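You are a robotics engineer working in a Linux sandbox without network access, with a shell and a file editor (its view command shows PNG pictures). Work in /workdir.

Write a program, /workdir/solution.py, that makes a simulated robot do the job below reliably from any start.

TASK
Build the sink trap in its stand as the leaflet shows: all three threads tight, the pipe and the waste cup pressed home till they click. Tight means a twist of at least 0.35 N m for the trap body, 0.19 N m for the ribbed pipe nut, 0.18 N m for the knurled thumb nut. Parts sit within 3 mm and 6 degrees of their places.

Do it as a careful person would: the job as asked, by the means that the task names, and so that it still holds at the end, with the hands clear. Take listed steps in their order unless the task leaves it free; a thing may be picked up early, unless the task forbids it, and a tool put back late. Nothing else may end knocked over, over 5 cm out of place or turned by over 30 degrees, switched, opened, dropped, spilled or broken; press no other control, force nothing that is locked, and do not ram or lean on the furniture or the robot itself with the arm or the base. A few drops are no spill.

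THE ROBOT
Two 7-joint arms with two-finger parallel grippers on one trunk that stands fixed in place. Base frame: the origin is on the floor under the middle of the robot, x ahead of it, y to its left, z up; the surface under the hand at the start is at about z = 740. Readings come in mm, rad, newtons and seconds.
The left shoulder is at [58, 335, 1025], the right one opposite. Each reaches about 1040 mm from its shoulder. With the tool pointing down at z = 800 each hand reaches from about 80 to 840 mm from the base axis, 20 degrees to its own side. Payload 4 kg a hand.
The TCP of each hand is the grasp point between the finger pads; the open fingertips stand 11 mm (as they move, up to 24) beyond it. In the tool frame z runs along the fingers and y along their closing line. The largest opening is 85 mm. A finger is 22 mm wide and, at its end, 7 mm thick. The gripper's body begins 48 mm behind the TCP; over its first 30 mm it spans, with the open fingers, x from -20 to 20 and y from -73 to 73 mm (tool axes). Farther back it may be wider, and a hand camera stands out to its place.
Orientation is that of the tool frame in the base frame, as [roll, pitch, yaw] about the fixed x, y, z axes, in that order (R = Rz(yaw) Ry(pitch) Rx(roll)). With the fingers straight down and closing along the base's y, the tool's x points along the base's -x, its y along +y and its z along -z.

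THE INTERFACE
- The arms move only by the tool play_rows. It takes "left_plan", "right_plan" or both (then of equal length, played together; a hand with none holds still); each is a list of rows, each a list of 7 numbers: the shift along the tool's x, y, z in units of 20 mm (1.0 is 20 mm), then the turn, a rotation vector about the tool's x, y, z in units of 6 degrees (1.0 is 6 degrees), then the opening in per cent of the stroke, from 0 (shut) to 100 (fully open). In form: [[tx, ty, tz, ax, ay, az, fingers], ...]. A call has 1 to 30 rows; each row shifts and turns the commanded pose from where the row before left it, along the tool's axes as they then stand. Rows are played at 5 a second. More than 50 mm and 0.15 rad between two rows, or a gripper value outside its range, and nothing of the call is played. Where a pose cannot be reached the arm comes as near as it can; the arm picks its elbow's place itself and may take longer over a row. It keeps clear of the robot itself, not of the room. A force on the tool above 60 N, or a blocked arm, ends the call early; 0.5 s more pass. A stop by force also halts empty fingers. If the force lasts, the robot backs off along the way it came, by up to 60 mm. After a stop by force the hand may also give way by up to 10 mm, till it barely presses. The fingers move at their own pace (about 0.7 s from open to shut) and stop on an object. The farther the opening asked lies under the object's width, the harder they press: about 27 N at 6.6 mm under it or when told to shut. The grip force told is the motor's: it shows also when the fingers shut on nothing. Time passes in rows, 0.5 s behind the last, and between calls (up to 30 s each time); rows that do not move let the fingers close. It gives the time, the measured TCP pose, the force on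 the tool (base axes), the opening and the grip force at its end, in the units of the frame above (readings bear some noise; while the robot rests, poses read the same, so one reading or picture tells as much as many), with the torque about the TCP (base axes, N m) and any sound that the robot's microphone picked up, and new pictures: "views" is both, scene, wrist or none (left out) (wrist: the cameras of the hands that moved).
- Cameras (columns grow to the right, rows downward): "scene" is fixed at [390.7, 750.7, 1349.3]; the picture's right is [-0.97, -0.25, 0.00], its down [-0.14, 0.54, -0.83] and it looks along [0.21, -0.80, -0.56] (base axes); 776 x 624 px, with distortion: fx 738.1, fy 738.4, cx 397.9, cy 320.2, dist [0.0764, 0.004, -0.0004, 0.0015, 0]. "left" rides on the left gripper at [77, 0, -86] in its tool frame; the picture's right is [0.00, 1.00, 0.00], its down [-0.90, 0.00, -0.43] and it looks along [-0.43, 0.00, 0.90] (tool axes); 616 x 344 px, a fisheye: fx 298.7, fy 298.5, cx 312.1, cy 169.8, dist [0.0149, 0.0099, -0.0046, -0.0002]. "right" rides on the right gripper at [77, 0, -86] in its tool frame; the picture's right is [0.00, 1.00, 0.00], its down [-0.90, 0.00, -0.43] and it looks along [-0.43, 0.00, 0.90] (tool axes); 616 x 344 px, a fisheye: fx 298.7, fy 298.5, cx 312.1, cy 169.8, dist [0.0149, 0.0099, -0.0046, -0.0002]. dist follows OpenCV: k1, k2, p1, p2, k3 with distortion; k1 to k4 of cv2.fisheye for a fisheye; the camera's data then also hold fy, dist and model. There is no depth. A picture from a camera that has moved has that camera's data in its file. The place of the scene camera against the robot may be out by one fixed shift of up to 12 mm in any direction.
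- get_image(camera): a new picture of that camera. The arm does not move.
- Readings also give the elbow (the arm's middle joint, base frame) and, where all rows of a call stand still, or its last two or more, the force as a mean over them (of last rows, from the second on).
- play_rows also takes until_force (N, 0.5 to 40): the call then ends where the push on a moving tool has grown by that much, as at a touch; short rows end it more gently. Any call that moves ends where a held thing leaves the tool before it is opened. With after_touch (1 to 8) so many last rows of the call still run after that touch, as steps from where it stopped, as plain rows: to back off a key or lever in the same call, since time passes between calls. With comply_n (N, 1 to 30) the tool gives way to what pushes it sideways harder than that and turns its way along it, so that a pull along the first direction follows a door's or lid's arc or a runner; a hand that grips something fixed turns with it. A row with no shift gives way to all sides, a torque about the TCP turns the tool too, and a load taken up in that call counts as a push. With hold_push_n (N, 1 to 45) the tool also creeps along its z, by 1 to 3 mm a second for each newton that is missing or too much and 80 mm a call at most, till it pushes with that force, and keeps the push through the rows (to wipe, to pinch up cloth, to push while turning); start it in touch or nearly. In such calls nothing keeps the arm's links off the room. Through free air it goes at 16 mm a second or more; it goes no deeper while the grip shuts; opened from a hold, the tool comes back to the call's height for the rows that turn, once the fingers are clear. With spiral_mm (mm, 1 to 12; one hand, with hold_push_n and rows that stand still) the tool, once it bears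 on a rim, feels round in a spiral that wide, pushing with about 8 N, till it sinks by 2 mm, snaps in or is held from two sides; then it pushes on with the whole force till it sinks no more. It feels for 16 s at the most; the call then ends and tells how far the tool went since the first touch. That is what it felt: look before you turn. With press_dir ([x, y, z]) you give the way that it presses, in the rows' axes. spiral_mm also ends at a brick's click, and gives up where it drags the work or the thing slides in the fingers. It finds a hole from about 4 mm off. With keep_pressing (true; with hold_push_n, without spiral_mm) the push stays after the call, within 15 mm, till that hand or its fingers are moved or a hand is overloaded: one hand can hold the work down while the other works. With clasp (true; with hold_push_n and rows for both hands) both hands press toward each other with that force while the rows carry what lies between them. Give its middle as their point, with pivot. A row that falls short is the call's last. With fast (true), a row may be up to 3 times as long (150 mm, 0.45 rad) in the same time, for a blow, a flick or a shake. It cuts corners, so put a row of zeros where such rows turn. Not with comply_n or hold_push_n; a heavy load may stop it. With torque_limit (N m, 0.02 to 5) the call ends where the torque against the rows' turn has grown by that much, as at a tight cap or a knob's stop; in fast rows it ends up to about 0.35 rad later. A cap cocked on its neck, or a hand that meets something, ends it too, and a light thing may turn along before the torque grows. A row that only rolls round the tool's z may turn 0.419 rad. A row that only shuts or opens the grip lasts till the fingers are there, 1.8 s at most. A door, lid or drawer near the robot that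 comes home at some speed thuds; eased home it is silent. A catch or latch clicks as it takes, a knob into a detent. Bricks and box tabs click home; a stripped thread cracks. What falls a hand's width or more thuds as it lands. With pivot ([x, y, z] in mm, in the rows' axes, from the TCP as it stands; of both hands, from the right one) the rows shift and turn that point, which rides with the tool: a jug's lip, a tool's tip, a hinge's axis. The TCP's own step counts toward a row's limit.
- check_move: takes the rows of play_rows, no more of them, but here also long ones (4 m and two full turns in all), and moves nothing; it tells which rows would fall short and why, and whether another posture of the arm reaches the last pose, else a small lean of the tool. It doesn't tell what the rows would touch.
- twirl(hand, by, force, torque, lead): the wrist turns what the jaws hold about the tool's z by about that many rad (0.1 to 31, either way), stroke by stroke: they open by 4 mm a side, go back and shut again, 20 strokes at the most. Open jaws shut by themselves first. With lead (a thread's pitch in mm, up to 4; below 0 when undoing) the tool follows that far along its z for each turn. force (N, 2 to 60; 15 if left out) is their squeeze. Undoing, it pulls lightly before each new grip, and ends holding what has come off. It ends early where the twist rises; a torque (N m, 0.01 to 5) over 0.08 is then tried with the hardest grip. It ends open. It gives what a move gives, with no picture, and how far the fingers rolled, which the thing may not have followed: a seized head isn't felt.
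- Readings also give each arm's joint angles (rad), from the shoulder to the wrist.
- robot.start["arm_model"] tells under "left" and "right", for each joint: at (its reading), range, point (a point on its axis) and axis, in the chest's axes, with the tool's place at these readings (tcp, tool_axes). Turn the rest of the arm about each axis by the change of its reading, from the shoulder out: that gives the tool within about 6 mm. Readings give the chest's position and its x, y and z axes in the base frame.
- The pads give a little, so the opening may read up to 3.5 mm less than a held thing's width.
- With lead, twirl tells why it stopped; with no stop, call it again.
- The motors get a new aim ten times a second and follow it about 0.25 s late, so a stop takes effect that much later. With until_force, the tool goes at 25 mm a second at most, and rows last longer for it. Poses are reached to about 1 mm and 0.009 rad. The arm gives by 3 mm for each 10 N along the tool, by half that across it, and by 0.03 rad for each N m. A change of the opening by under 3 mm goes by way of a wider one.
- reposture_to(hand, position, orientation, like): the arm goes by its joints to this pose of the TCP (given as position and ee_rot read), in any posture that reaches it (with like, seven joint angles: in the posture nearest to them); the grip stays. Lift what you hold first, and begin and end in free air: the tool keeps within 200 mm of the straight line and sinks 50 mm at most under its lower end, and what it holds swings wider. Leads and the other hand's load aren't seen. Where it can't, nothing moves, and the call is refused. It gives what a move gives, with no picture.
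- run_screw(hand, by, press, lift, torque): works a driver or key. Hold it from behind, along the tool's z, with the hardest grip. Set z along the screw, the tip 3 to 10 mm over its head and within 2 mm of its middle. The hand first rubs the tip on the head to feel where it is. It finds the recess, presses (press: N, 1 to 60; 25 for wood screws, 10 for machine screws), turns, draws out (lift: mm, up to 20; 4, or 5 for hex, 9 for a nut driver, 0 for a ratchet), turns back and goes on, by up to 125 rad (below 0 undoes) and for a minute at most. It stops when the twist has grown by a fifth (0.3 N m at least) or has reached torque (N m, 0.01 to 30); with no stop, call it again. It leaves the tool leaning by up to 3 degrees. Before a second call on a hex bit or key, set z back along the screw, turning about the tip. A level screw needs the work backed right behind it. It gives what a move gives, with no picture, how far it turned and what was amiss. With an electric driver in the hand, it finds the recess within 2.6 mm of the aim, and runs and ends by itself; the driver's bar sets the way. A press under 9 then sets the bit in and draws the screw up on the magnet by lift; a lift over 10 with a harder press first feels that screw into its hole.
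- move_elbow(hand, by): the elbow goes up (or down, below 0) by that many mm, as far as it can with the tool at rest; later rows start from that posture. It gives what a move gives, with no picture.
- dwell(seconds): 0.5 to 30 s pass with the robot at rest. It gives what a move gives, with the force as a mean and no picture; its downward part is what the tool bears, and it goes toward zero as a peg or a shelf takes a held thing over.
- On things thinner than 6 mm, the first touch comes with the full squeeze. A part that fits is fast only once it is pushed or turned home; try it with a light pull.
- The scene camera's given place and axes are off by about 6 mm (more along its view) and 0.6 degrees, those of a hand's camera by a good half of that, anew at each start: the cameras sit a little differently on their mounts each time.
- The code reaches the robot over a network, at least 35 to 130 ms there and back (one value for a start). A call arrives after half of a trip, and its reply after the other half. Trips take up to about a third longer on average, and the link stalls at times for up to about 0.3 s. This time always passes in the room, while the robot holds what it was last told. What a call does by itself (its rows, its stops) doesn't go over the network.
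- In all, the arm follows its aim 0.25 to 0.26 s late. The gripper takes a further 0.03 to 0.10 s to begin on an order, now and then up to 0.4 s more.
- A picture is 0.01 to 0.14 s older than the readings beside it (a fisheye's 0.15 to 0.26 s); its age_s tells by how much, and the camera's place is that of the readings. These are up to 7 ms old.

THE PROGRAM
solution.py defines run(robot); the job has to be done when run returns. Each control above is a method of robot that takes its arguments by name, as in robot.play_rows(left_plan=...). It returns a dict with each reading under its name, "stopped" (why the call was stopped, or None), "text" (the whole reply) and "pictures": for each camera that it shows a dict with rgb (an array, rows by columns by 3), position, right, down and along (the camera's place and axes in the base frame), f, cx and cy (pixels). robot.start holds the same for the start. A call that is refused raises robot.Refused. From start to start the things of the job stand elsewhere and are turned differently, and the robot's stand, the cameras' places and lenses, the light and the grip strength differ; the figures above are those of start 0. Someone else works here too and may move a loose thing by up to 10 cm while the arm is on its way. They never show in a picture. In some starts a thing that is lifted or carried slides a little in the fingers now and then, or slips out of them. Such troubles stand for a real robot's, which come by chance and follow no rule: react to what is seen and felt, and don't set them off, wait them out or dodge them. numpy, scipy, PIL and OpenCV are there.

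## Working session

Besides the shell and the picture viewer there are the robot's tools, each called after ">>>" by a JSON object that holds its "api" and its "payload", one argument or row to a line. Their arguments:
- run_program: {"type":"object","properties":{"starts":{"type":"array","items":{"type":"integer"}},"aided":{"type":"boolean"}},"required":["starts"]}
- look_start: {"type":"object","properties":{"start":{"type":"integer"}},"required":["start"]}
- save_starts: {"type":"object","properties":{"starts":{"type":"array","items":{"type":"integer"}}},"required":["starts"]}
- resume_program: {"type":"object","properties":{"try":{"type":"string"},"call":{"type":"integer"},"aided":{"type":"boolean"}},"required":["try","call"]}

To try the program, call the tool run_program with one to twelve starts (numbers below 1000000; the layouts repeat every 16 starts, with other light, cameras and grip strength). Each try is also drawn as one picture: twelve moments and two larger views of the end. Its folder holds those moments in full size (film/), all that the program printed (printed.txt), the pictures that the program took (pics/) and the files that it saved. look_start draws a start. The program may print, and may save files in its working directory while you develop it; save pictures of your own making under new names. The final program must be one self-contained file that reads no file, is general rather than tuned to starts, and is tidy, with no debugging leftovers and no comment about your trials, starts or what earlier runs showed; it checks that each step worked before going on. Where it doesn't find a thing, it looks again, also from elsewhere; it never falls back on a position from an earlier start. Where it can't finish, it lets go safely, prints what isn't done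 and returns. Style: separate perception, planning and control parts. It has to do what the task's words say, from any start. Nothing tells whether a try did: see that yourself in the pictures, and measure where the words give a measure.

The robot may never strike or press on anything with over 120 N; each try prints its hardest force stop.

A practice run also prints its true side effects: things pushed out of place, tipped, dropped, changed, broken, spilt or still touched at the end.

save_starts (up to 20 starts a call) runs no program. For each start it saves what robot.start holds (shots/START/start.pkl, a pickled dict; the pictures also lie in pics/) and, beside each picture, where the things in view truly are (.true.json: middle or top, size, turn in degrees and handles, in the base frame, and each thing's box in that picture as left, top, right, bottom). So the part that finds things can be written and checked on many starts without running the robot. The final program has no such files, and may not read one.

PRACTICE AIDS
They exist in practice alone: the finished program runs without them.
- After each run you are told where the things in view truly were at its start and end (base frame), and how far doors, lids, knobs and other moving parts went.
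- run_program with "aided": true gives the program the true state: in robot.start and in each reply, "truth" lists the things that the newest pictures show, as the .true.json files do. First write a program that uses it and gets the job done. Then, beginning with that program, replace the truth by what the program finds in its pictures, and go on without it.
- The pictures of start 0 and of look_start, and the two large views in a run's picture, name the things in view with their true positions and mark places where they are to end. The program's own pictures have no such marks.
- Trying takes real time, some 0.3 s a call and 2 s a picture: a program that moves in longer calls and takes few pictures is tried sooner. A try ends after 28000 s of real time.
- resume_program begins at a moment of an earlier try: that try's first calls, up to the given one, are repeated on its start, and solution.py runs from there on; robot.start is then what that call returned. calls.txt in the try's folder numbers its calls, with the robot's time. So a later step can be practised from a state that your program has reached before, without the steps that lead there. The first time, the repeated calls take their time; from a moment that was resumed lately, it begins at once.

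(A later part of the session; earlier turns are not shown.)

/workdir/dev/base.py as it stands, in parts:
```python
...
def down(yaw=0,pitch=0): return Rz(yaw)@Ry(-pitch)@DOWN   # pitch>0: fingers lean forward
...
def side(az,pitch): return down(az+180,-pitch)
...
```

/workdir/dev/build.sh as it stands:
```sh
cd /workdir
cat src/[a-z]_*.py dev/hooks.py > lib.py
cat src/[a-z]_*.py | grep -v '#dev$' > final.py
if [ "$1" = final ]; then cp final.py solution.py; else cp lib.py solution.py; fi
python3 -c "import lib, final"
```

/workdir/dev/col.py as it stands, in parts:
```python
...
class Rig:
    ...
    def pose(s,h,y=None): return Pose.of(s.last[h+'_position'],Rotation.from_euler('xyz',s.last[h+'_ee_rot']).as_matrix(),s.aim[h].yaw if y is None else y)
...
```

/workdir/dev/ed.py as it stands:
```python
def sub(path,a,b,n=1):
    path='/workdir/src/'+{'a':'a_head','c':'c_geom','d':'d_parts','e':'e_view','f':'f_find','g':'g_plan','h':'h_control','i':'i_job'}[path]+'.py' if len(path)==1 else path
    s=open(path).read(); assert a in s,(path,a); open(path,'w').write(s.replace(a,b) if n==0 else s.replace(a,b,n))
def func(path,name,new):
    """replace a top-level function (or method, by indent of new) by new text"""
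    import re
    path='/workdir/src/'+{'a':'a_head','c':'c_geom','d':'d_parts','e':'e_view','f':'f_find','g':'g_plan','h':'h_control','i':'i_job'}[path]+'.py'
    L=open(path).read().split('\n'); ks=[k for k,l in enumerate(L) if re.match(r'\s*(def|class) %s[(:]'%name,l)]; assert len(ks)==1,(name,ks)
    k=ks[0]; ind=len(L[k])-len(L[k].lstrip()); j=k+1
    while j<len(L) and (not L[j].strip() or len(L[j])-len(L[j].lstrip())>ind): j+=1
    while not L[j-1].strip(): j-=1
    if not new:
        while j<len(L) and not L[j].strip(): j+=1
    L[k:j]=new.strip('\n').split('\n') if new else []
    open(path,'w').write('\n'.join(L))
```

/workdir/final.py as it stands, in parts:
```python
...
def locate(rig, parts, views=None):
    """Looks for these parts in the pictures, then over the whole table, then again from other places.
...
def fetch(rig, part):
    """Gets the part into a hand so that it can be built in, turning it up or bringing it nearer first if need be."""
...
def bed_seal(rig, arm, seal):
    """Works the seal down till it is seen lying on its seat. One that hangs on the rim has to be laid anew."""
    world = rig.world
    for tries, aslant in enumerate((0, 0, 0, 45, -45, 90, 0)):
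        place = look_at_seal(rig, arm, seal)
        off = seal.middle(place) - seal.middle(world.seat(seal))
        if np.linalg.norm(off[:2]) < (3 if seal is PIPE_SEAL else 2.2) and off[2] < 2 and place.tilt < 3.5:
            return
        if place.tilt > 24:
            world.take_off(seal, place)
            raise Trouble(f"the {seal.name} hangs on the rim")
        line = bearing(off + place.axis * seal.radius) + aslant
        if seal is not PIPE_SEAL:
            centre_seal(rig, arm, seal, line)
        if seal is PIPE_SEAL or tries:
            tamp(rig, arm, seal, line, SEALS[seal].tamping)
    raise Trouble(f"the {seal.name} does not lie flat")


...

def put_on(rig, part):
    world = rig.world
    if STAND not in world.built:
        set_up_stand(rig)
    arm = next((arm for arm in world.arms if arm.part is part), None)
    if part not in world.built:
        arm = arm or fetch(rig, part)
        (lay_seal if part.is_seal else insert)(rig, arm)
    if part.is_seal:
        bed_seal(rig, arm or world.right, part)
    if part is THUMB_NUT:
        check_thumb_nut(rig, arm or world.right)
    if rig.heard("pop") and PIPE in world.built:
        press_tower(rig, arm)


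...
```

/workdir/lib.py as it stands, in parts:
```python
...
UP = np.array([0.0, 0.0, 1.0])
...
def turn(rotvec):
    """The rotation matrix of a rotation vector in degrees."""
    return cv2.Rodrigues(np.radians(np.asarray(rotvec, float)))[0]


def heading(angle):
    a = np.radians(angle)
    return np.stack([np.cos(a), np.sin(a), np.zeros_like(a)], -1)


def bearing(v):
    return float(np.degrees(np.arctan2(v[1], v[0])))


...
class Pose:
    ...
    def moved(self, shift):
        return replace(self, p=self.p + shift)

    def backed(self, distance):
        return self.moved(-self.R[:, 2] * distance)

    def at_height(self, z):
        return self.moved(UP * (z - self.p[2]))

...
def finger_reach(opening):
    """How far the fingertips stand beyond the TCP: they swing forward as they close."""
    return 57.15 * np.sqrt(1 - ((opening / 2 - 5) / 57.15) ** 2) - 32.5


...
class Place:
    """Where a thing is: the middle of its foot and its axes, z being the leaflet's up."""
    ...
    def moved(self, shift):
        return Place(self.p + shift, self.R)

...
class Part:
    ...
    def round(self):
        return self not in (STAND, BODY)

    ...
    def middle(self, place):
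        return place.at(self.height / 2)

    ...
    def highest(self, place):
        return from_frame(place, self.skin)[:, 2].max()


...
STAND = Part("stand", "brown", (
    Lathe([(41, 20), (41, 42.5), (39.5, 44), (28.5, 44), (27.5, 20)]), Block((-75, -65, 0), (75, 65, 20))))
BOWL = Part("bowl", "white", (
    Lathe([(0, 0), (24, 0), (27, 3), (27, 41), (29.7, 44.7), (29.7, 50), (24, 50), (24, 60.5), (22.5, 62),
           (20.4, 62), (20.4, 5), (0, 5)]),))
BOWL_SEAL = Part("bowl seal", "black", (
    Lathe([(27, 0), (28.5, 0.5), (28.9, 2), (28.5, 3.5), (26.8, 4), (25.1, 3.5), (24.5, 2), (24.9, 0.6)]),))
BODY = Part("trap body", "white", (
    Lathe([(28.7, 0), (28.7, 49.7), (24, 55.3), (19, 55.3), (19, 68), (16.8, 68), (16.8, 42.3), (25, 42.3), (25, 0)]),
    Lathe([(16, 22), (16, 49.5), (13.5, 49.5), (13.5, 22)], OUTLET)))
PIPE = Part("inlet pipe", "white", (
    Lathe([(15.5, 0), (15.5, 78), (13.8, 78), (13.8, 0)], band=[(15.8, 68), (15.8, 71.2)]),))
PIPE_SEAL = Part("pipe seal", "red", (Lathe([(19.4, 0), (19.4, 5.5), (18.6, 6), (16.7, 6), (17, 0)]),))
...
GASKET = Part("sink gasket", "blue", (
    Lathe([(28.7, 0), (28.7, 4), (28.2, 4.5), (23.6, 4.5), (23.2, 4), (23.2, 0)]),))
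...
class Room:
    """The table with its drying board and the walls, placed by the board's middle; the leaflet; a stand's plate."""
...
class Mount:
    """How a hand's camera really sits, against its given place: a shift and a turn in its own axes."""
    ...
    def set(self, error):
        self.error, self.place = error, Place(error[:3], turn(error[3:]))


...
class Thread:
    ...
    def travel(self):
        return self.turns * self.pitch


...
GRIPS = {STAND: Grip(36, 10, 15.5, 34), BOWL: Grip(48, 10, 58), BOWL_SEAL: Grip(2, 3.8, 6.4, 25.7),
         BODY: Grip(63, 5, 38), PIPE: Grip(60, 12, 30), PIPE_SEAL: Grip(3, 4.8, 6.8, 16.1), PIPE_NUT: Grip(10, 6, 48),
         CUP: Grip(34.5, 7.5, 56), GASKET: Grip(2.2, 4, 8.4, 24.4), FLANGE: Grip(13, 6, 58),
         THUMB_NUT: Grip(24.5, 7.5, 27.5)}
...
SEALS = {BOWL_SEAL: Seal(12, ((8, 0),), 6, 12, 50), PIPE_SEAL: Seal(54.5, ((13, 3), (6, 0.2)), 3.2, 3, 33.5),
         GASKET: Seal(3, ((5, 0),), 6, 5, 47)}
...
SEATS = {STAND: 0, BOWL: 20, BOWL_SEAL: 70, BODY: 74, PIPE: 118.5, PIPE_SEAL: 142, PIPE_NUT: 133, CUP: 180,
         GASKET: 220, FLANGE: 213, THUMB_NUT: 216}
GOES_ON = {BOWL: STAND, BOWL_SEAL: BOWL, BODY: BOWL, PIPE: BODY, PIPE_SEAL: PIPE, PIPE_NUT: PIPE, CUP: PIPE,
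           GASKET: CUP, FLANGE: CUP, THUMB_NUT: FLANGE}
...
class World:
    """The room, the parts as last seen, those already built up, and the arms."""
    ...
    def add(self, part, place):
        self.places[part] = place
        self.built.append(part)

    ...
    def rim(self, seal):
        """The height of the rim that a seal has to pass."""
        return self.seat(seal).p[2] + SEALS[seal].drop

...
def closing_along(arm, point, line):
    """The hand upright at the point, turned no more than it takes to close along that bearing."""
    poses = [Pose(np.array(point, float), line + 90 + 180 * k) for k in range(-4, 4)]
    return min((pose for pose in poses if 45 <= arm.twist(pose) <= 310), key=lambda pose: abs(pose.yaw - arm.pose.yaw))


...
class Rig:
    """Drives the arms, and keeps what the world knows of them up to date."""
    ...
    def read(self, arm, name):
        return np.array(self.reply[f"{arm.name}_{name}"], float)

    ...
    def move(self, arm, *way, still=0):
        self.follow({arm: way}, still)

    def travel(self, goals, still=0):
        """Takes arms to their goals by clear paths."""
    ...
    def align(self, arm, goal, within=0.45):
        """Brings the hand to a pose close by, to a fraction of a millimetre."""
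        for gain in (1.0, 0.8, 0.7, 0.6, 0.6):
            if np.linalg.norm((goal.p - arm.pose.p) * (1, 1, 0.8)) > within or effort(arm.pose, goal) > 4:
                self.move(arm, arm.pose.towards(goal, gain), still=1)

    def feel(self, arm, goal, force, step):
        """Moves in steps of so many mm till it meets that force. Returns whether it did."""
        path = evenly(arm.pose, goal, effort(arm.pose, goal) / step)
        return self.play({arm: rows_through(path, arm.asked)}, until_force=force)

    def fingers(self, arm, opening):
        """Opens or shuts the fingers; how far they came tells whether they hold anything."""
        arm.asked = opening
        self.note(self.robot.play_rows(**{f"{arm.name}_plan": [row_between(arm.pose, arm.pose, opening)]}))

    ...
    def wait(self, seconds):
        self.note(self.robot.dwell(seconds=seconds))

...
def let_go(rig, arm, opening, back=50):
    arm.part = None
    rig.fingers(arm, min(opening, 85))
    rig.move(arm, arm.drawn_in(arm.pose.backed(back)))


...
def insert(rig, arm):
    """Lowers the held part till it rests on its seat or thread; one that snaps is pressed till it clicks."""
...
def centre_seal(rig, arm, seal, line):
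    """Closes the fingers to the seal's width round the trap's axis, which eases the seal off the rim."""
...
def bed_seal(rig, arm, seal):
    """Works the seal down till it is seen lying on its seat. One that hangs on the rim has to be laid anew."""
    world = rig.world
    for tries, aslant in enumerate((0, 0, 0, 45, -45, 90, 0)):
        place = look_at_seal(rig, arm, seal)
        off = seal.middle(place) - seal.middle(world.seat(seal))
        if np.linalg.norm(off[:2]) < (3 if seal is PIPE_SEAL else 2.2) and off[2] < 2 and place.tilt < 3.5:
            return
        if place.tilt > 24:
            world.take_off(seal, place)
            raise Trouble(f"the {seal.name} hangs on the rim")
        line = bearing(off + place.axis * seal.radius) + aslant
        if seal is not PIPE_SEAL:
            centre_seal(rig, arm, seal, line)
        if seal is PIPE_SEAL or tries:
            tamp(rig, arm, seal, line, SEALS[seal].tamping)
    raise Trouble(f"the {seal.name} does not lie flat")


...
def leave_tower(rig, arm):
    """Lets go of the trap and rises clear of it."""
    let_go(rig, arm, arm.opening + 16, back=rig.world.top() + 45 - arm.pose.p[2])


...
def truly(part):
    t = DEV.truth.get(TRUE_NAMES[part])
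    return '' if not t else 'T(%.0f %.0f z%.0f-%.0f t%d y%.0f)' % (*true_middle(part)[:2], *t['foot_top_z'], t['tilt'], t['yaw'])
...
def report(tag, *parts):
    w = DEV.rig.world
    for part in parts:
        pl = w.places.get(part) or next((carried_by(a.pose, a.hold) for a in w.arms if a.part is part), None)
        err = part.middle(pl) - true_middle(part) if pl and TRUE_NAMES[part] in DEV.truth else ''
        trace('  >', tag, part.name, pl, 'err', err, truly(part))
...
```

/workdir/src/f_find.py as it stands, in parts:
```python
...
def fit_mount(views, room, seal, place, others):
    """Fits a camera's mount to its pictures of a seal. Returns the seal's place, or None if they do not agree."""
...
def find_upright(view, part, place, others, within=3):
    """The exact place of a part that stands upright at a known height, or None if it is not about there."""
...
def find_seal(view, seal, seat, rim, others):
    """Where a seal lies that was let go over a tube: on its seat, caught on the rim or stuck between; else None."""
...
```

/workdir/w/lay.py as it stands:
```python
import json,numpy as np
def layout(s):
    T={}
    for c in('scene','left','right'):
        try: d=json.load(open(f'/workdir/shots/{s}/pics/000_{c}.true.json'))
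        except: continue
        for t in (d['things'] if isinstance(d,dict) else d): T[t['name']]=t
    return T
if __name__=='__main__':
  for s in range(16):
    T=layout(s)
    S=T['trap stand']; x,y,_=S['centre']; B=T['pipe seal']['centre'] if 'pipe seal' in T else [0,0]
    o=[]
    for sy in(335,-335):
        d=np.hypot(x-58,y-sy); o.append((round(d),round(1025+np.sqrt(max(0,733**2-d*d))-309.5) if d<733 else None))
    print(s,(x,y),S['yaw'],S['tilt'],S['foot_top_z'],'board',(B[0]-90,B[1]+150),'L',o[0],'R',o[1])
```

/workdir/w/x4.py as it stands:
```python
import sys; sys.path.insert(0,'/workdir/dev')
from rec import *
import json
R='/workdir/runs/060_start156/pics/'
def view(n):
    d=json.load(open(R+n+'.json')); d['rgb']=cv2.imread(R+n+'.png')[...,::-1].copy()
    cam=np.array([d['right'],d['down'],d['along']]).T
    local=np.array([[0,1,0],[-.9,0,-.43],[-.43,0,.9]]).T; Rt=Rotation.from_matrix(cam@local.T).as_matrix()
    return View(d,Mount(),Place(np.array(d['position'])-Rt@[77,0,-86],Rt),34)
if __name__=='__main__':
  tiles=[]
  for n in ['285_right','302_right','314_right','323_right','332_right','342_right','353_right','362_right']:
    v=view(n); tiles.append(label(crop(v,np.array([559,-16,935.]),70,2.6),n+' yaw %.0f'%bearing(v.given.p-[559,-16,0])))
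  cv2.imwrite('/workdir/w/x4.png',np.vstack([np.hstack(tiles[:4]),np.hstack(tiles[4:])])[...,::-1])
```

View /workdir/w/x4.png

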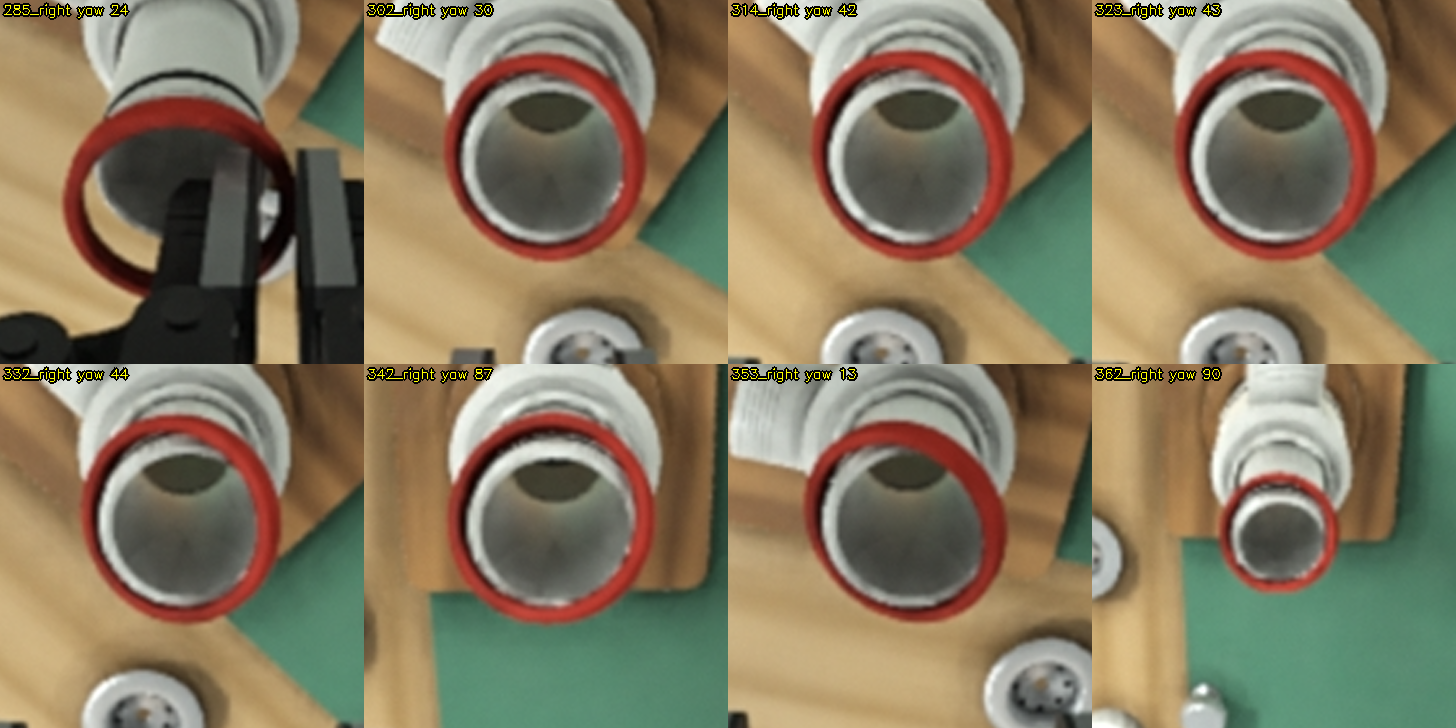

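```bash
cd /workdir; grep -n "def fit_mount" -A22 src/f_find.py | grep -v '#dev$'; cat > w/x5.py <<'EOF'
import sys; sys.path[:0]=['/workdir/dev','/workdir/w']
from x4 import *
m=Mount(); vs=[view('%03d_right'%n) for n in (24,27,31,34,38,41)]
for v in vs: v.mount=m; v.opening=85
room=Room(np.array([655.,-40]),Place(np.array([2000.,0,0])))
p=fit_mount(vs,room,GASKET,Place(np.array([650,-310,754.])),[])
np.set_printoptions(precision=3); print(p,m.error.tolist())
seat=Place(np.array([559,-16,747+142.])); pipe=Place(np.array([559,-16,747+118.5]))
for n in (285,302,314,323,332,342,353):
    v=view('%03d_right'%n); v.mount=m
    pp=find_upright(v,PIPE,pipe,[],1) or pipe
    s=find_seal(v,PIPE_SEAL,Place(np.array([*pp.p[:2],889])),943.5,[(PIPE,pp)])
    print(n,pp.p,s and ((PIPE_SEAL.middle(s)-[*pp.p[:2],892]).round(1),round(s.tilt),round(bearing(s.axis))))
EOF
python w/x5.py
for r in runs/056_*; do python - $r <<'EOF'
import sys,glob,re
print(sys.argv[1][-3:], len(glob.glob(sys.argv[1]+'/pics/*.png')), end='; ')
EOF
done
```

```text
35:def fit_mount(views, room, seal, place, others):
36-    """Fits a camera's mount to its pictures of a seal. Returns the seal's place, or None if they do not agree."""
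37-    mount, near = views[0].mount, neighbours(seal, place, others)
38-    before, place = mount.error, room.rest(seal, np.eye(3), place.p)
39-    for _ in range(2):
40-        place = fit_edges(views, seal, place, (3, 3, 0.3, 0.3, 0.3, 0.01), near, mount=mount).place
41-    scores = [fit_edges([view], seal, place, [0.1] * 6, near, search=False).edges for view in views]
43-    if sorted(scores)[1] > 0.45:
44-        return place
45-    mount.set(before)
46-    return None
47-
48-
49-def find_leaflet(views, board):
50-    """The leaflet's sheet: pale just inside its lower edges, and not so just outside."""
51-    across, up = np.linspace(-200, 200, 21), np.linspace(10, 70, 7)
52-    inside = [(6, y, 0) for y in across] + [(x, y, 0) for x in up for y in (-206, 206)]
53-    outside = [(-4, y, 7) for y in across] + [(x, y, 0) for x in up for y in (-216, 216)]
54-    places = [Place(board + (x, y, 0), turn(UP * yaw) @ turn([0, -60, 0]))
55-              for x in range(170, 205, 5) for y in range(-200, 201, 5) for yaw in range(-6, 7, 2)]
56-    pale = seen_as(views, "pale", np.array([from_frame(place, inside + outside) for place in places]))
57-    return places[np.argmax(pale @ np.repeat([1, -1], len(inside)))]
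L([ 651.237 -309.737  753.992] t0.1 y0) [-0.8058766678996196, 3.9907966178985035, 0.9135626988251104, -0.12955624993386167, 0.19198323459915476, -0.2923118887824588]
285 [560.466 -15.245 865.461] None
302 [560.354 -15.483 865.408] (array([-0.9,  1. , 47. ]), 22, 116)
314 [560.231 -14.986 865.409] (array([-1.3,  0.2, 43.8]), 17, 145)
323 [558.694 -14.687 865.448] None
332 [558.671 -14.631 865.451] None
342 [560.279 -15.384 865.487] (array([-0.8,  0.7, 44.6]), 16, 132)
353 [561.04  -15.545 865.434] (array([-1.5,  1.6, 46.9]), 26, 122)
144 85; 145 71; 146 73; 147 76; 149 76; 151 78; 152 98; 154 73; 155 68; 157 79; 158 79; 159 94; 
```

```bash
cd /workdir; cp -r src w/src_056; cat > w/e3.py <<'EOF'
import sys; sys.path.insert(0,'/workdir/dev')
from ed import *
func('i','tamp','''
def tamp(rig, arm, part, line, opening, cocked=None):
    """Slides the fingertips down beside the tube that the part is round, and so pushes the part down.

    A seal that lies `cocked`, low on the side of that line, is first stroked outwards and down on its high side.
    """
    world, reach = rig.world, finger_reach(opening)
    place, arm.asked = world.places[part], opening
    top = max(world.top(), part.highest(cocked or place))
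    over = closing_along(arm, [*place.p[:2], top + 8 + reach], line)
    rig.travel({arm: over.backed(20)})
    if cocked:
        rig.align(arm, over.moved(heading(line) * 7 - UP * 6))
        rig.feel(arm, over.moved(heading(line) * 2).at_height(world.rim(part) + 0.3 + reach), force=4, step=1)
        trace("  stroked", arm.pose.p[2] - reach - world.rim(part), rig.read(arm, "force"), arm.opening)  #dev
        over = over.moved(heading(line) * 0.6).at_height(arm.pose.p[2] + 0.3)
    rig.align(arm, over, within=0.35)
    rig.feel(arm, over.at_height(part.highest(place) - 3 + reach), force=7, step=2)
    trace("  tamp", part.name, arm.pose.p[2] - reach - part.highest(place), rig.read(arm, "force"), arm.opening)  #dev
    rig.move(arm, arm.pose.backed(2))
    leave_tower(rig, arm)
    report("tamped", part, GOES_ON[part])  #dev
''')
sub('i','''        if place.tilt > 24:
''','''        if place.tilt > 24 and (seal is not PIPE_SEAL or tries > 2):
''')
sub('i','''        if seal is not PIPE_SEAL:
            centre_seal(rig, arm, seal, line)
        if seal is PIPE_SEAL or tries:
            tamp(rig, arm, seal, line, SEALS[seal].tamping)
''','''        if seal is PIPE_SEAL:
            tamp(rig, arm, seal, line, SEALS[seal].tamping, place if seal.highest(place) > world.rim(seal) else None)
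        else:
            centre_seal(rig, arm, seal, line)
            if tries:
                tamp(rig, arm, seal, line, SEALS[seal].tamping)
''')
EOF
python w/e3.py; sh dev/build.sh; cat > w/exp.py <<'EOF'


def _run(robot):
    rig = Rig(robot, World()); w = rig.world; arm = w.right
    arm.mount.set(np.array([-0.8058766678996196, 3.9907966178985035, 0.9135626988251104, -0.12955624993386167, 0.19198323459915476, -0.2923118887824588]))
    w.room = Room(np.array([655., -40]), Place(np.array([2000., 0, 0])))
    w.add(STAND, Place(np.array([560.4, -15.3, 747.]), turn(UP * 90)))
    for p in (BOWL, BOWL_SEAL, BODY, PIPE, PIPE_SEAL): w.add(p, Place(np.array([560.4, -15.3, 747. + SEATS[p]]), turn(UP * 88)))
    global trace
    t0 = trace
    def trace(*a):
        if 'cpu' not in a: __builtins__['print'](*[round(x, 1) if isinstance(x, float) else x for x in a]) if isinstance(__builtins__, dict) else __builtins__.print(*a)
    arm.asked = 0
    if np.any(NUDGE):
        arm.asked = 0; rig.move(arm, arm.pose.moved(np.array(NUDGE, float)), still=1)
    rig.fingers(arm, arm.opening + SEALS[PIPE_SEAL].loosened); rig.wait(0.5)
    let_go(rig, arm, GRIPS[PIPE_SEAL].width + 12, back=30)
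    ls = look_at_seal
    def looked(*a):
        p = ls(*a); trace('   true', truly(PIPE_SEAL), 'low side', round(bearing(p.axis))); return p
    globals()['look_at_seal'] = looked
    try: bed_seal(rig, arm, PIPE_SEAL); trace('SEATED')
    except Trouble as t: trace('TROUBLE', t)
EOF
cat > w/mk.sh <<'EOF'
cd /workdir; cat lib.py w/exp.py > solution.py; echo "NUDGE = ($1)" >> solution.py
EOF
sh w/mk.sh 0,0,0; python -c "import solution"
```

```text
(no output)
```

>>> {"api": "resume_program", "payload": {
  "try": "060_start156",
  "call": 260,
  "aided": true
}}

```text
start 156: the program ran to its end; ended at 488 s after 11 calls; force stops 0; side effects: none; picture: runs/061_start156/film.png
truly, at the start (base frame, mm): trap stand middle [623.0, -88.0, 769.0], turned 171.0 degrees; trap bowl middle [410.0, 17.0, 771.0], turned -147.0 degrees; bowl seal middle [705.0, 120.0, 756.0], turned -90.0 degrees; pipe seal middle [745.0, -190.0, 757.0], turned -90.0 degrees; sink gasket middle [650.0, -310.0, 756.0], turned -90.0 degrees; steel waste flange middle [434.0, -109.0, 748.0], turned 103.0 degrees; trap body middle [780.0, 294.0, 781.0], turned -174.0 degrees; inlet pipe middle [632.0, 117.0, 786.0], turned 137.0 degrees; ribbed pipe nut middle [444.0, -255.0, 749.0], turned 131.0 degrees; waste cup middle [777.0, -52.0, 771.0], turned 40.0 degrees; knurled thumb nut middle [512.0, -213.0, 762.0], turned 175.0 degrees; green drying board middle [655.0, -40.0, 747.0], turned -90.0 degrees
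truly, at the end (base frame, mm): trap stand middle [559.0, -16.0, 769.0], turned 90.0 degrees; trap bowl middle [559.0, -16.0, 798.0], turned 161.0 degrees; bowl seal middle [559.0, -15.0, 819.0], turned -180.0 degrees; pipe seal middle [559.0, -15.0, 940.0], turned -59.0 degrees; sink gasket middle [650.0, -310.0, 756.0], turned -90.0 degrees; steel waste flange middle [434.0, -109.0, 748.0], turned 103.0 degrees; trap body middle [560.0, -5.0, 855.0], turned 88.0 degrees; inlet pipe middle [559.0, -16.0, 904.0], turned 122.0 degrees; ribbed pipe nut middle [444.0, -255.0, 749.0], turned 131.0 degrees; waste cup middle [777.0, -52.0, 771.0], turned 40.0 degrees; knurled thumb nut middle [512.0, -213.0, 762.0], turned 175.0 degrees; green drying board middle [655.0, -40.0, 747.0], turned -90.0 degrees; sink trap leaflet middle [937.0, -133.0, 873.0], turned -88.0 degrees
  seal pipe seal 0.68 t17 z47 | 0.82 t22 z47 | 0.76 t19 z47 |
   true T(559 -14 z929-951 t23 y-59) low side 116
Traceback (most recent call last):
  File "solution.py", line 2579, in run
    try: _run(Counting(robot))
         ~~~~^^^^^^^^^^^^^^^^^
  File "solution.py", line 2605, in _run
    try: bed_seal(rig, arm, PIPE_SEAL); trace('SEATED')
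         ~~~~~~~~^^^^^^^^^^^^^^^^^^^^^
  File "solution.py", line 2252, in bed_seal
    tamp(rig, arm, seal, line, SEALS[seal].tamping, place if seal.highest(place) > world.rim(seal) else None)
    ~~~~^^^^^^^^^^^^^^^^^^^^^^^^^^^^^^^^^^^^^^^^^^^^^^^^^^^^^^^^^^^^^^^^^^^^^^^^^^^^^^^^^^^^^^^^^^^^^^^^^^^^^
  File "solution.py", line 2203, in tamp
    trace("  stroked", arm.pose.p[2] - reach - world.rim(part), rig.read(arm, "force"), arm.opening)  #dev
    ~~~~~^^^^^^^^^^^^^^^^^^^^^^^^^^^^^^^^^^^^^^^^^^^^^^^^^^^^^^^^^^^^^^^^^^^^^^^^^^^^^^^^^^^^^^^^^^^
  File "solution.py", line 2595, in trace
    if 'cpu' not in a: __builtins__['print'](*[round(x, 1) if isinstance(x, float) else x for x in a]) if isinstance(__builtins__, dict) else __builtins__.print(*a)
       ^^^^^^^^^^^^^^
ValueError: The truth value of an array with more than one element is ambiguous. Use a.any() or a.all()

^^^^^^^^^^^^^^^^^
  File "solution.py", line 2203, in tamp
    trace("  stroked", arm.pose.p[2] - reach - world.rim(part), rig.read(arm, "force"), arm.opening)  #dev
    ~~~~~^^^^^^^^^^^^^^^^^^^^^^^^^^^^^^^^^^^^^^^^^^^^^^^^^^^^^^^^^^^^^^^^^^^^^^^^^^^^^^^^^^^^^^^^^^^
  File "solution.py", line 2595, in trace
    if 'cpu' not in a: __builtins__['print'](*[round(x, 1) if isinstance(x, float) else x for x in a]) if isinstance(__builtins__, dict) else __builtins__.print(*a)
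       ^^^^^^^^^^^^^^
ValueError: The truth value of an array with more than one element is ambiguous. Use a.any() or a.all()

time 487.6 cpu 2 calls 11 pics 1 MB 124
```

```bash
cd /workdir; python - <<'EOF'
s=open('w/exp.py').read()
a=s.index("        if 'cpu' not in a"); b=s.index("    arm.asked = 0\n")
s=s[:a]+"        import builtins; builtins.print(*[round(x, 1) if isinstance(x, float) else x for x in a])\n"+s[b:]
open('w/exp.py','w').write(s)
EOF
sh w/mk.sh 0,0,0
```

```text
(no output)
```

>>> {"api": "resume_program", "payload": {
  "try": "060_start156",
  "call": 260,
  "aided": true
}}

```text
start 156: the program ran to its end; ended at 518 s after 34 calls; force stops 0; side effects: none; picture: runs/062_start156/film.png
truly, at the start (base frame, mm): trap stand middle [623.0, -88.0, 769.0], turned 171.0 degrees; trap bowl middle [410.0, 17.0, 771.0], turned -147.0 degrees; bowl seal middle [705.0, 120.0, 756.0], turned -90.0 degrees; pipe seal middle [745.0, -190.0, 757.0], turned -90.0 degrees; sink gasket middle [650.0, -310.0, 756.0], turned -90.0 degrees; steel waste flange middle [434.0, -109.0, 748.0], turned 103.0 degrees; trap body middle [780.0, 294.0, 781.0], turned -174.0 degrees; inlet pipe middle [632.0, 117.0, 786.0], turned 137.0 degrees; ribbed pipe nut middle [444.0, -255.0, 749.0], turned 131.0 degrees; waste cup middle [777.0, -52.0, 771.0], turned 40.0 degrees; knurled thumb nut middle [512.0, -213.0, 762.0], turned 175.0 degrees; green drying board middle [655.0, -40.0, 747.0], turned -90.0 degrees
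truly, at the end (base frame, mm): trap stand middle [559.0, -16.0, 769.0], turned 90.0 degrees; trap bowl middle [559.0, -16.0, 798.0], turned 161.0 degrees; bowl seal middle [559.0, -15.0, 819.0], turned -179.0 degrees; pipe seal middle [559.0, -15.0, 892.0], turned -65.0 degrees; sink gasket middle [650.0, -310.0, 756.0], turned -90.0 degrees; steel waste flange middle [434.0, -109.0, 748.0], turned 103.0 degrees; trap body middle [559.0, -5.0, 855.0], turned 89.0 degrees; inlet pipe middle [559.0, -16.0, 904.0], turned 122.0 degrees; ribbed pipe nut middle [444.0, -255.0, 749.0], turned 131.0 degrees; waste cup middle [777.0, -52.0, 771.0], turned 40.0 degrees; knurled thumb nut middle [512.0, -213.0, 762.0], turned 175.0 degrees; green drying board middle [655.0, -40.0, 747.0], turned -90.0 degrees; sink trap leaflet middle [937.0, -133.0, 873.0], turned -88.0 degrees
  seal pipe seal 0.66 t17 z47 | 0.81 t23 z49 | 0.72 t19 z47 |
   true T(559 -14 z929-951 t23 y-59) low side 118
  stroked 5.6 [ 0.2 -0.7  0.8] 34.3
  tamp pipe seal 41.0 [ 0.3 -1.1  1.3] 34.3
  > tamped pipe seal L([560.4 -15.3 889. ] t0.0 y88) err [  1.4  -0.3 -48. ] T(559 -15 z930-950 t21 y-60)
  > tamped inlet pipe L([560.4 -15.3 865.5] t0.0 y88) err [1.4 0.7 0.5] T(559 -16 z865-943 t0 y122)
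  seal pipe seal 0.72 t17 z46 | 0.75 t18 z46 | 0.66 t16 z46 |
   true T(559 -15 z930-950 t21 y-60) low side 129
  stroked 2.6 [-0.2 -0.9  1.5] 34.1
  tamp pipe seal 0.1 [-0.6  0.   3.1] 34.1
  > tamped pipe seal L([560.4 -15.3 889. ] t0.0 y88) err [ 1.4 -0.3  0. ] T(559 -15 z889-895 t0 y-65)
  > tamped inlet pipe L([560.4 -15.3 865.5] t0.0 y88) err [1.4 0.7 0.5] T(559 -16 z865-943 t0 y122)
  seal pipe seal 0.88 t1 z-0 | 0.86 t8 z3 | 0.85 t8 z3 |
   true T(559 -15 z889-895 t0 y-65) low side 30
SEATED
time 517.6 cpu 2 calls 34 pics 3 MB 126
```

```bash
cd /workdir; python - <<'EOF'
import sys; sys.path.insert(0,'/workdir/dev')
from ed import *
sub('i','+ 0.3 + reach), force=4, step=1)','+ 0.3 + reach), force=9, step=1)')
s=open('w/exp.py').read()
s=s.replace("        import builtins;","        if a[0] == '  >': return\n        import builtins;")
open('w/exp.py','w').write(s)
EOF
sh dev/build.sh; sh w/mk.sh 0,0,0
```

```text
(no output)
```

>>> {"api": "resume_program", "payload": {
  "try": "060_start156",
  "call": 260,
  "aided": true
}}

```text
start 156: the program ran to its end; ended at 503 s after 22 calls; force stops 0; side effects: none; picture: runs/063_start156/film.png
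truly, at the start (base frame, mm): trap stand middle [623.0, -88.0, 769.0], turned 171.0 degrees; trap bowl middle [410.0, 17.0, 771.0], turned -147.0 degrees; bowl seal middle [705.0, 120.0, 756.0], turned -90.0 degrees; pipe seal middle [745.0, -190.0, 757.0], turned -90.0 degrees; sink gasket middle [650.0, -310.0, 756.0], turned -90.0 degrees; steel waste flange middle [434.0, -109.0, 748.0], turned 103.0 degrees; trap body middle [780.0, 294.0, 781.0], turned -174.0 degrees; inlet pipe middle [632.0, 117.0, 786.0], turned 137.0 degrees; ribbed pipe nut middle [444.0, -255.0, 749.0], turned 131.0 degrees; waste cup middle [777.0, -52.0, 771.0], turned 40.0 degrees; knurled thumb nut middle [512.0, -213.0, 762.0], turned 175.0 degrees; green drying board middle [655.0, -40.0, 747.0], turned -90.0 degrees
truly, at the end (base frame, mm): trap stand middle [559.0, -16.0, 769.0], turned 90.0 degrees; trap bowl middle [559.0, -16.0, 798.0], turned 161.0 degrees; bowl seal middle [559.0, -15.0, 819.0], turned -180.0 degrees; pipe seal middle [559.0, -16.0, 892.0], turned -61.0 degrees; sink gasket middle [650.0, -310.0, 756.0], turned -90.0 degrees; steel waste flange middle [434.0, -109.0, 748.0], turned 103.0 degrees; trap body middle [559.0, -5.0, 855.0], turned 89.0 degrees; inlet pipe middle [559.0, -16.0, 904.0], turned 122.0 degrees; ribbed pipe nut middle [444.0, -255.0, 749.0], turned 131.0 degrees; waste cup middle [777.0, -52.0, 771.0], turned 40.0 degrees; knurled thumb nut middle [512.0, -213.0, 762.0], turned 175.0 degrees; green drying board middle [655.0, -40.0, 747.0], turned -90.0 degrees; sink trap leaflet middle [937.0, -133.0, 873.0], turned -88.0 degrees
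  seal pipe seal 0.67 t17 z47 | 0.80 t22 z47 | 0.73 t19 z47 |
   true T(559 -14 z929-951 t23 y-59) low side 117
  stroked 0.3 [-0.6 -0.7 -0.1] 34.3
  tamp pipe seal -0.0 [-0.4  0.4  2.6] 34.3
  seal pipe seal 0.89 t1 z0 | 0.85 t7 z1 | 0.85 t7 z1 |
   true T(559 -16 z889-895 t0 y-61) low side 15
SEATED
time 503.1 cpu 2 calls 22 pics 2 MB 126
```

```bash
cd /workdir; sh w/mk.sh -0.5,0.9,0.6
```

```text
(no output)
```

>>> {"api": "resume_program", "payload": {
  "try": "060_start156",
  "call": 260,
  "aided": true
}}

```text
start 156: the program ran to its end; ended at 506 s after 25 calls; force stops 0; side effects: none; picture: runs/064_start156/film.png
truly, at the start (base frame, mm): trap stand middle [623.0, -88.0, 769.0], turned 171.0 degrees; trap bowl middle [410.0, 17.0, 771.0], turned -147.0 degrees; bowl seal middle [705.0, 120.0, 756.0], turned -90.0 degrees; pipe seal middle [745.0, -190.0, 757.0], turned -90.0 degrees; sink gasket middle [650.0, -310.0, 756.0], turned -90.0 degrees; steel waste flange middle [434.0, -109.0, 748.0], turned 103.0 degrees; trap body middle [780.0, 294.0, 781.0], turned -174.0 degrees; inlet pipe middle [632.0, 117.0, 786.0], turned 137.0 degrees; ribbed pipe nut middle [444.0, -255.0, 749.0], turned 131.0 degrees; waste cup middle [777.0, -52.0, 771.0], turned 40.0 degrees; knurled thumb nut middle [512.0, -213.0, 762.0], turned 175.0 degrees; green drying board middle [655.0, -40.0, 747.0], turned -90.0 degrees
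truly, at the end (base frame, mm): trap stand middle [559.0, -16.0, 769.0], turned 90.0 degrees; trap bowl middle [559.0, -15.0, 798.0], turned 161.0 degrees; bowl seal middle [559.0, -15.0, 819.0], turned -179.0 degrees; pipe seal middle [559.0, -15.0, 892.0], turned -60.0 degrees; sink gasket middle [650.0, -310.0, 756.0], turned -90.0 degrees; steel waste flange middle [434.0, -109.0, 748.0], turned 103.0 degrees; trap body middle [559.0, -5.0, 855.0], turned 89.0 degrees; inlet pipe middle [559.0, -15.0, 904.0], turned 122.0 degrees; ribbed pipe nut middle [444.0, -255.0, 749.0], turned 131.0 degrees; waste cup middle [777.0, -52.0, 771.0], turned 40.0 degrees; knurled thumb nut middle [512.0, -213.0, 762.0], turned 175.0 degrees; green drying board middle [655.0, -40.0, 747.0], turned -90.0 degrees; sink trap leaflet middle [937.0, -133.0, 873.0], turned -88.0 degrees
  seal pipe seal 0.70 t9 z46 | 0.79 t15 z47 | 0.79 t15 z47 |
   true T(559 -15 z930-948 t15 y-59) low side 107
  stroked -0.2 [-0.2  0.5  0.6] 34.1
  tamp pipe seal -0.2 [-1.  -0.3  3.8] 34.1
  seal pipe seal 0.89 t1 z0 | 0.79 t8 z8 | 0.78 t8 z8 |
   true T(559 -15 z889-895 t0 y-60) low side 21
SEATED
time 505.4 cpu 2 calls 25 pics 2 MB 126
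```

```bash
cd /workdir; sh w/mk.sh 0.3,-0.5,0
```

```text
(no output)
```

>>> {"api": "resume_program", "payload": {
  "try": "060_start156",
  "call": 260,
  "aided": true
}}

```text
start 156: the program ran to its end; ended at 502 s after 22 calls; force stops 0; side effects: none; picture: runs/065_start156/film.png
truly, at the start (base frame, mm): trap stand middle [623.0, -88.0, 769.0], turned 171.0 degrees; trap bowl middle [410.0, 17.0, 771.0], turned -147.0 degrees; bowl seal middle [705.0, 120.0, 756.0], turned -90.0 degrees; pipe seal middle [745.0, -190.0, 757.0], turned -90.0 degrees; sink gasket middle [650.0, -310.0, 756.0], turned -90.0 degrees; steel waste flange middle [434.0, -109.0, 748.0], turned 103.0 degrees; trap body middle [780.0, 294.0, 781.0], turned -174.0 degrees; inlet pipe middle [632.0, 117.0, 786.0], turned 137.0 degrees; ribbed pipe nut middle [444.0, -255.0, 749.0], turned 131.0 degrees; waste cup middle [777.0, -52.0, 771.0], turned 40.0 degrees; knurled thumb nut middle [512.0, -213.0, 762.0], turned 175.0 degrees; green drying board middle [655.0, -40.0, 747.0], turned -90.0 degrees
truly, at the end (base frame, mm): trap stand middle [559.0, -16.0, 769.0], turned 90.0 degrees; trap bowl middle [559.0, -16.0, 798.0], turned 161.0 degrees; bowl seal middle [559.0, -15.0, 819.0], turned -179.0 degrees; pipe seal middle [559.0, -15.0, 892.0], turned -60.0 degrees; sink gasket middle [650.0, -310.0, 756.0], turned -90.0 degrees; steel waste flange middle [434.0, -109.0, 748.0], turned 103.0 degrees; trap body middle [559.0, -5.0, 855.0], turned 89.0 degrees; inlet pipe middle [559.0, -16.0, 904.0], turned 122.0 degrees; ribbed pipe nut middle [444.0, -255.0, 749.0], turned 131.0 degrees; waste cup middle [777.0, -52.0, 771.0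], turned 40.0 degrees; knurled thumb nut middle [512.0, -213.0, 762.0], turned 175.0 degrees; green drying board middle [655.0, -40.0, 747.0], turned -90.0 degrees; sink trap leaflet middle [937.0, -133.0, 873.0], turned -88.0 degrees
  seal pipe seal 0.73 t17 z47 | 0.78 t18 z47 | 0.74 t16 z45 |
   true T(559 -15 z930-950 t20 y-59) low side 122
  stroked 0.3 [ 0.1 -0.5  0.2] 34.1
  tamp pipe seal -0.1 [ 0.1 -0.5  2.7] 34.1
  seal pipe seal 0.85 t1 z-0 | 0.83 t8 z3 | 0.77 t8 z5 |
   true T(559 -15 z889-895 t0 y-60) low side 38
SEATED
time 502.2 cpu 2 calls 22 pics 2 MB 126
```

```bash
cd /workdir; python - <<'EOF'
import sys; sys.path.insert(0,'/workdir/dev')
from ed import *
sub('i','''        if seal is PIPE_SEAL:
            tamp(rig, arm, seal, line, SEALS[seal].tamping, place if seal.highest(place) > world.rim(seal) else None)
        else:
            centre_seal(rig, arm, seal, line)
            if tries:
                tamp(rig, arm, seal, line, SEALS[seal].tamping)
''','''        if seal is not PIPE_SEAL:
            centre_seal(rig, arm, seal, line)
        if seal is PIPE_SEAL or tries:
            tamp(rig, arm, seal, line, SEALS[seal].tamping, cocked=place if seal is PIPE_SEAL else None)
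''')
sub('i','''One that hangs on the rim has to be laid anew."""''','''One that stays on the rim has to be laid anew."""''')
sub('i','''def put_on(rig, part):
''','''def seek_seal(rig, seal):
    """Looks for a lost seal over the table. One that is not there may hang on the trap, so it is looked for there."""
    locate(rig, [seal])
    if seal not in rig.world.places:
        rig.world.add(seal, rig.world.seat(seal))


def put_on(rig, part):
''')
sub('i','''    if part not in world.built:
        arm = arm or fetch(rig, part)
''','''    if part.is_seal and not arm and part not in world.places:
        seek_seal(rig, part)
    if part not in world.built:
        arm = arm or fetch(rig, part)
''')
EOF
sh dev/build.sh; awk 'length>120' final.py; sh w/mk.sh -1.2,2.2,1.5
```

```text
(no output)
```

>>> {"api": "resume_program", "payload": {
  "try": "060_start156",
  "call": 260,
  "aided": true
}}

```text
start 156: the program ran to its end; ended at 506 s after 25 calls; force stops 0; side effects: none; picture: runs/066_start156/film.png
truly, at the start (base frame, mm): trap stand middle [623.0, -88.0, 769.0], turned 171.0 degrees; trap bowl middle [410.0, 17.0, 771.0], turned -147.0 degrees; bowl seal middle [705.0, 120.0, 756.0], turned -90.0 degrees; pipe seal middle [745.0, -190.0, 757.0], turned -90.0 degrees; sink gasket middle [650.0, -310.0, 756.0], turned -90.0 degrees; steel waste flange middle [434.0, -109.0, 748.0], turned 103.0 degrees; trap body middle [780.0, 294.0, 781.0], turned -174.0 degrees; inlet pipe middle [632.0, 117.0, 786.0], turned 137.0 degrees; ribbed pipe nut middle [444.0, -255.0, 749.0], turned 131.0 degrees; waste cup middle [777.0, -52.0, 771.0], turned 40.0 degrees; knurled thumb nut middle [512.0, -213.0, 762.0], turned 175.0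 degrees; green drying board middle [655.0, -40.0, 747.0], turned -90.0 degrees
truly, at the end (base frame, mm): trap stand middle [559.0, -16.0, 769.0], turned 90.0 degrees; trap bowl middle [559.0, -15.0, 798.0], turned 161.0 degrees; bowl seal middle [559.0, -15.0, 819.0], turned -179.0 degrees; pipe seal middle [559.0, -15.0, 892.0], turned -61.0 degrees; sink gasket middle [650.0, -310.0, 756.0], turned -90.0 degrees; steel waste flange middle [434.0, -109.0, 748.0], turned 103.0 degrees; trap body middle [559.0, -5.0, 855.0], turned 89.0 degrees; inlet pipe middle [559.0, -15.0, 904.0], turned 122.0 degrees; ribbed pipe nut middle [444.0, -255.0, 749.0], turned 131.0 degrees; waste cup middle [777.0, -52.0, 771.0], turned 40.0 degrees; knurled thumb nut middle [512.0, -213.0, 762.0], turned 175.0 degrees; green drying board middle [655.0, -40.0, 747.0], turned -90.0 degrees; sink trap leaflet middle [937.0, -133.0, 873.0], turned -88.0 degrees
  seal pipe seal 0.75 t18 z47 | 0.80 t21 z47 | 0.73 t18 z47 |
   true T(559 -14 z929-950 t22 y-59) low side 119
  stroked 0.4 [ 0.7 -0.1  0.8] 34.1
  tamp pipe seal -0.2 [-0.8 -0.2  2.5] 34.1
  seal pipe seal 0.86 t1 z-0 | 0.85 t8 z3 | 0.85 t8 z3 |
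   true T(559 -15 z889-895 t0 y-61) low side 0
SEATED
time 506.0 cpu 2 calls 25 pics 2 MB 126
```

```bash
cd /workdir; sh w/mk.sh 1.0,-1.6,1.5
```

```text
(no output)
```

>>> {"api": "resume_program", "payload": {
  "try": "060_start156",
  "call": 260,
  "aided": true
}}

```text
start 156: the program ran to its end; ended at 507 s after 25 calls; force stops 0; side effects: none; picture: runs/067_start156/film.png
truly, at the start (base frame, mm): trap stand middle [623.0, -88.0, 769.0], turned 171.0 degrees; trap bowl middle [410.0, 17.0, 771.0], turned -147.0 degrees; bowl seal middle [705.0, 120.0, 756.0], turned -90.0 degrees; pipe seal middle [745.0, -190.0, 757.0], turned -90.0 degrees; sink gasket middle [650.0, -310.0, 756.0], turned -90.0 degrees; steel waste flange middle [434.0, -109.0, 748.0], turned 103.0 degrees; trap body middle [780.0, 294.0, 781.0], turned -174.0 degrees; inlet pipe middle [632.0, 117.0, 786.0], turned 137.0 degrees; ribbed pipe nut middle [444.0, -255.0, 749.0], turned 131.0 degrees; waste cup middle [777.0, -52.0, 771.0], turned 40.0 degrees; knurled thumb nut middle [512.0, -213.0, 762.0], turned 175.0 degrees; green drying board middle [655.0, -40.0, 747.0], turned -90.0 degrees
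truly, at the end (base frame, mm): trap stand middle [559.0, -16.0, 769.0], turned 90.0 degrees; trap bowl middle [559.0, -15.0, 798.0], turned 161.0 degrees; bowl seal middle [559.0, -15.0, 819.0], turned -179.0 degrees; pipe seal middle [560.0, -15.0, 892.0], turned -57.0 degrees; sink gasket middle [650.0, -310.0, 756.0], turned -90.0 degrees; steel waste flange middle [434.0, -109.0, 748.0], turned 103.0 degrees; trap body middle [559.0, -5.0, 855.0], turned 89.0 degrees; inlet pipe middle [559.0, -15.0, 904.0], turned 122.0 degrees; ribbed pipe nut middle [444.0, -255.0, 749.0], turned 131.0 degrees; waste cup middle [777.0, -52.0, 771.0], turned 40.0 degrees; knurled thumb nut middle [512.0, -213.0, 762.0], turned 175.0 degrees; green drying board middle [655.0, -40.0, 747.0], turned -90.0 degrees
  seal pipe seal 0.78 t8 z47 | 0.81 t13 z47 | 0.80 t14 z46 |
   true T(559 -15 z931-944 t11 y-59) low side 78
  stroked 1.0 [ 0.8 -0.1  0. ] 34.1
  tamp pipe seal -0.2 [-0.5  0.   5. ] 34.1
  seal pipe seal 0.85 t1 z-0 | 0.84 t8 z1 | 0.83 t8 z3 |
   true T(560 -15 z889-895 t0 y-57) low side -42
SEATED
time 506.4 cpu 2 calls 25 pics 2 MB 126
```

```bash
cd /workdir; sh w/mk.sh 0,0,3
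```

```text
(no output)
```

>>> {"api": "resume_program", "payload": {
  "try": "060_start156",
  "call": 260,
  "aided": true
}}

```text
start 156: the program ran to its end; ended at 482 s after 7 calls; force stops 0; side effects: none; picture: runs/068_start156/film.png
truly, at the start (base frame, mm): trap stand middle [623.0, -88.0, 769.0], turned 171.0 degrees; trap bowl middle [410.0, 17.0, 771.0], turned -147.0 degrees; bowl seal middle [705.0, 120.0, 756.0], turned -90.0 degrees; pipe seal middle [745.0, -190.0, 757.0], turned -90.0 degrees; sink gasket middle [650.0, -310.0, 756.0], turned -90.0 degrees; steel waste flange middle [434.0, -109.0, 748.0], turned 103.0 degrees; trap body middle [780.0, 294.0, 781.0], turned -174.0 degrees; inlet pipe middle [632.0, 117.0, 786.0], turned 137.0 degrees; ribbed pipe nut middle [444.0, -255.0, 749.0], turned 131.0 degrees; waste cup middle [777.0, -52.0, 771.0], turned 40.0 degrees; knurled thumb nut middle [512.0, -213.0, 762.0], turned 175.0 degrees; green drying board middle [655.0, -40.0, 747.0], turned -90.0 degrees
truly, at the end (base frame, mm): trap stand middle [559.0, -16.0, 769.0], turned 90.0 degrees; trap bowl middle [559.0, -15.0, 798.0], turned 161.0 degrees; bowl seal middle [559.0, -15.0, 819.0], turned -179.0 degrees; pipe seal middle [559.0, -15.0, 892.0], turned -49.0 degrees; sink gasket middle [650.0, -310.0, 756.0], turned -90.0 degrees; steel waste flange middle [434.0, -109.0, 748.0], turned 103.0 degrees; trap body middle [559.0, -5.0, 855.0], turned 89.0 degrees; inlet pipe middle [559.0, -15.0, 904.0], turned 122.0 degrees; ribbed pipe nut middle [444.0, -255.0, 749.0], turned 131.0 degrees; waste cup middle [777.0, -52.0, 771.0], turned 40.0 degrees; knurled thumb nut middle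 [512.0, -213.0, 762.0], turned 175.0 degrees; green drying board middle [655.0, -40.0, 747.0], turned -90.0 degrees; sink trap leaflet middle [937.0, -133.0, 873.0], turned -88.0 degrees
  seal pipe seal 0.87 t1 z0 | 0.86 t7 z1 | 0.85 t7 z3 |
   true T(559 -15 z889-895 t0 y-49) low side 10
SEATED
time 481.8 cpu 1 calls 7 pics 1 MB 124
```

```bash
cd /workdir; sh w/mk.sh -1.8,3.3,5; (OMP_NUM_THREADS=1 python dev/fake.py 12 > w/fk.txt 2>&1 &)
```

```text
(no output)
```

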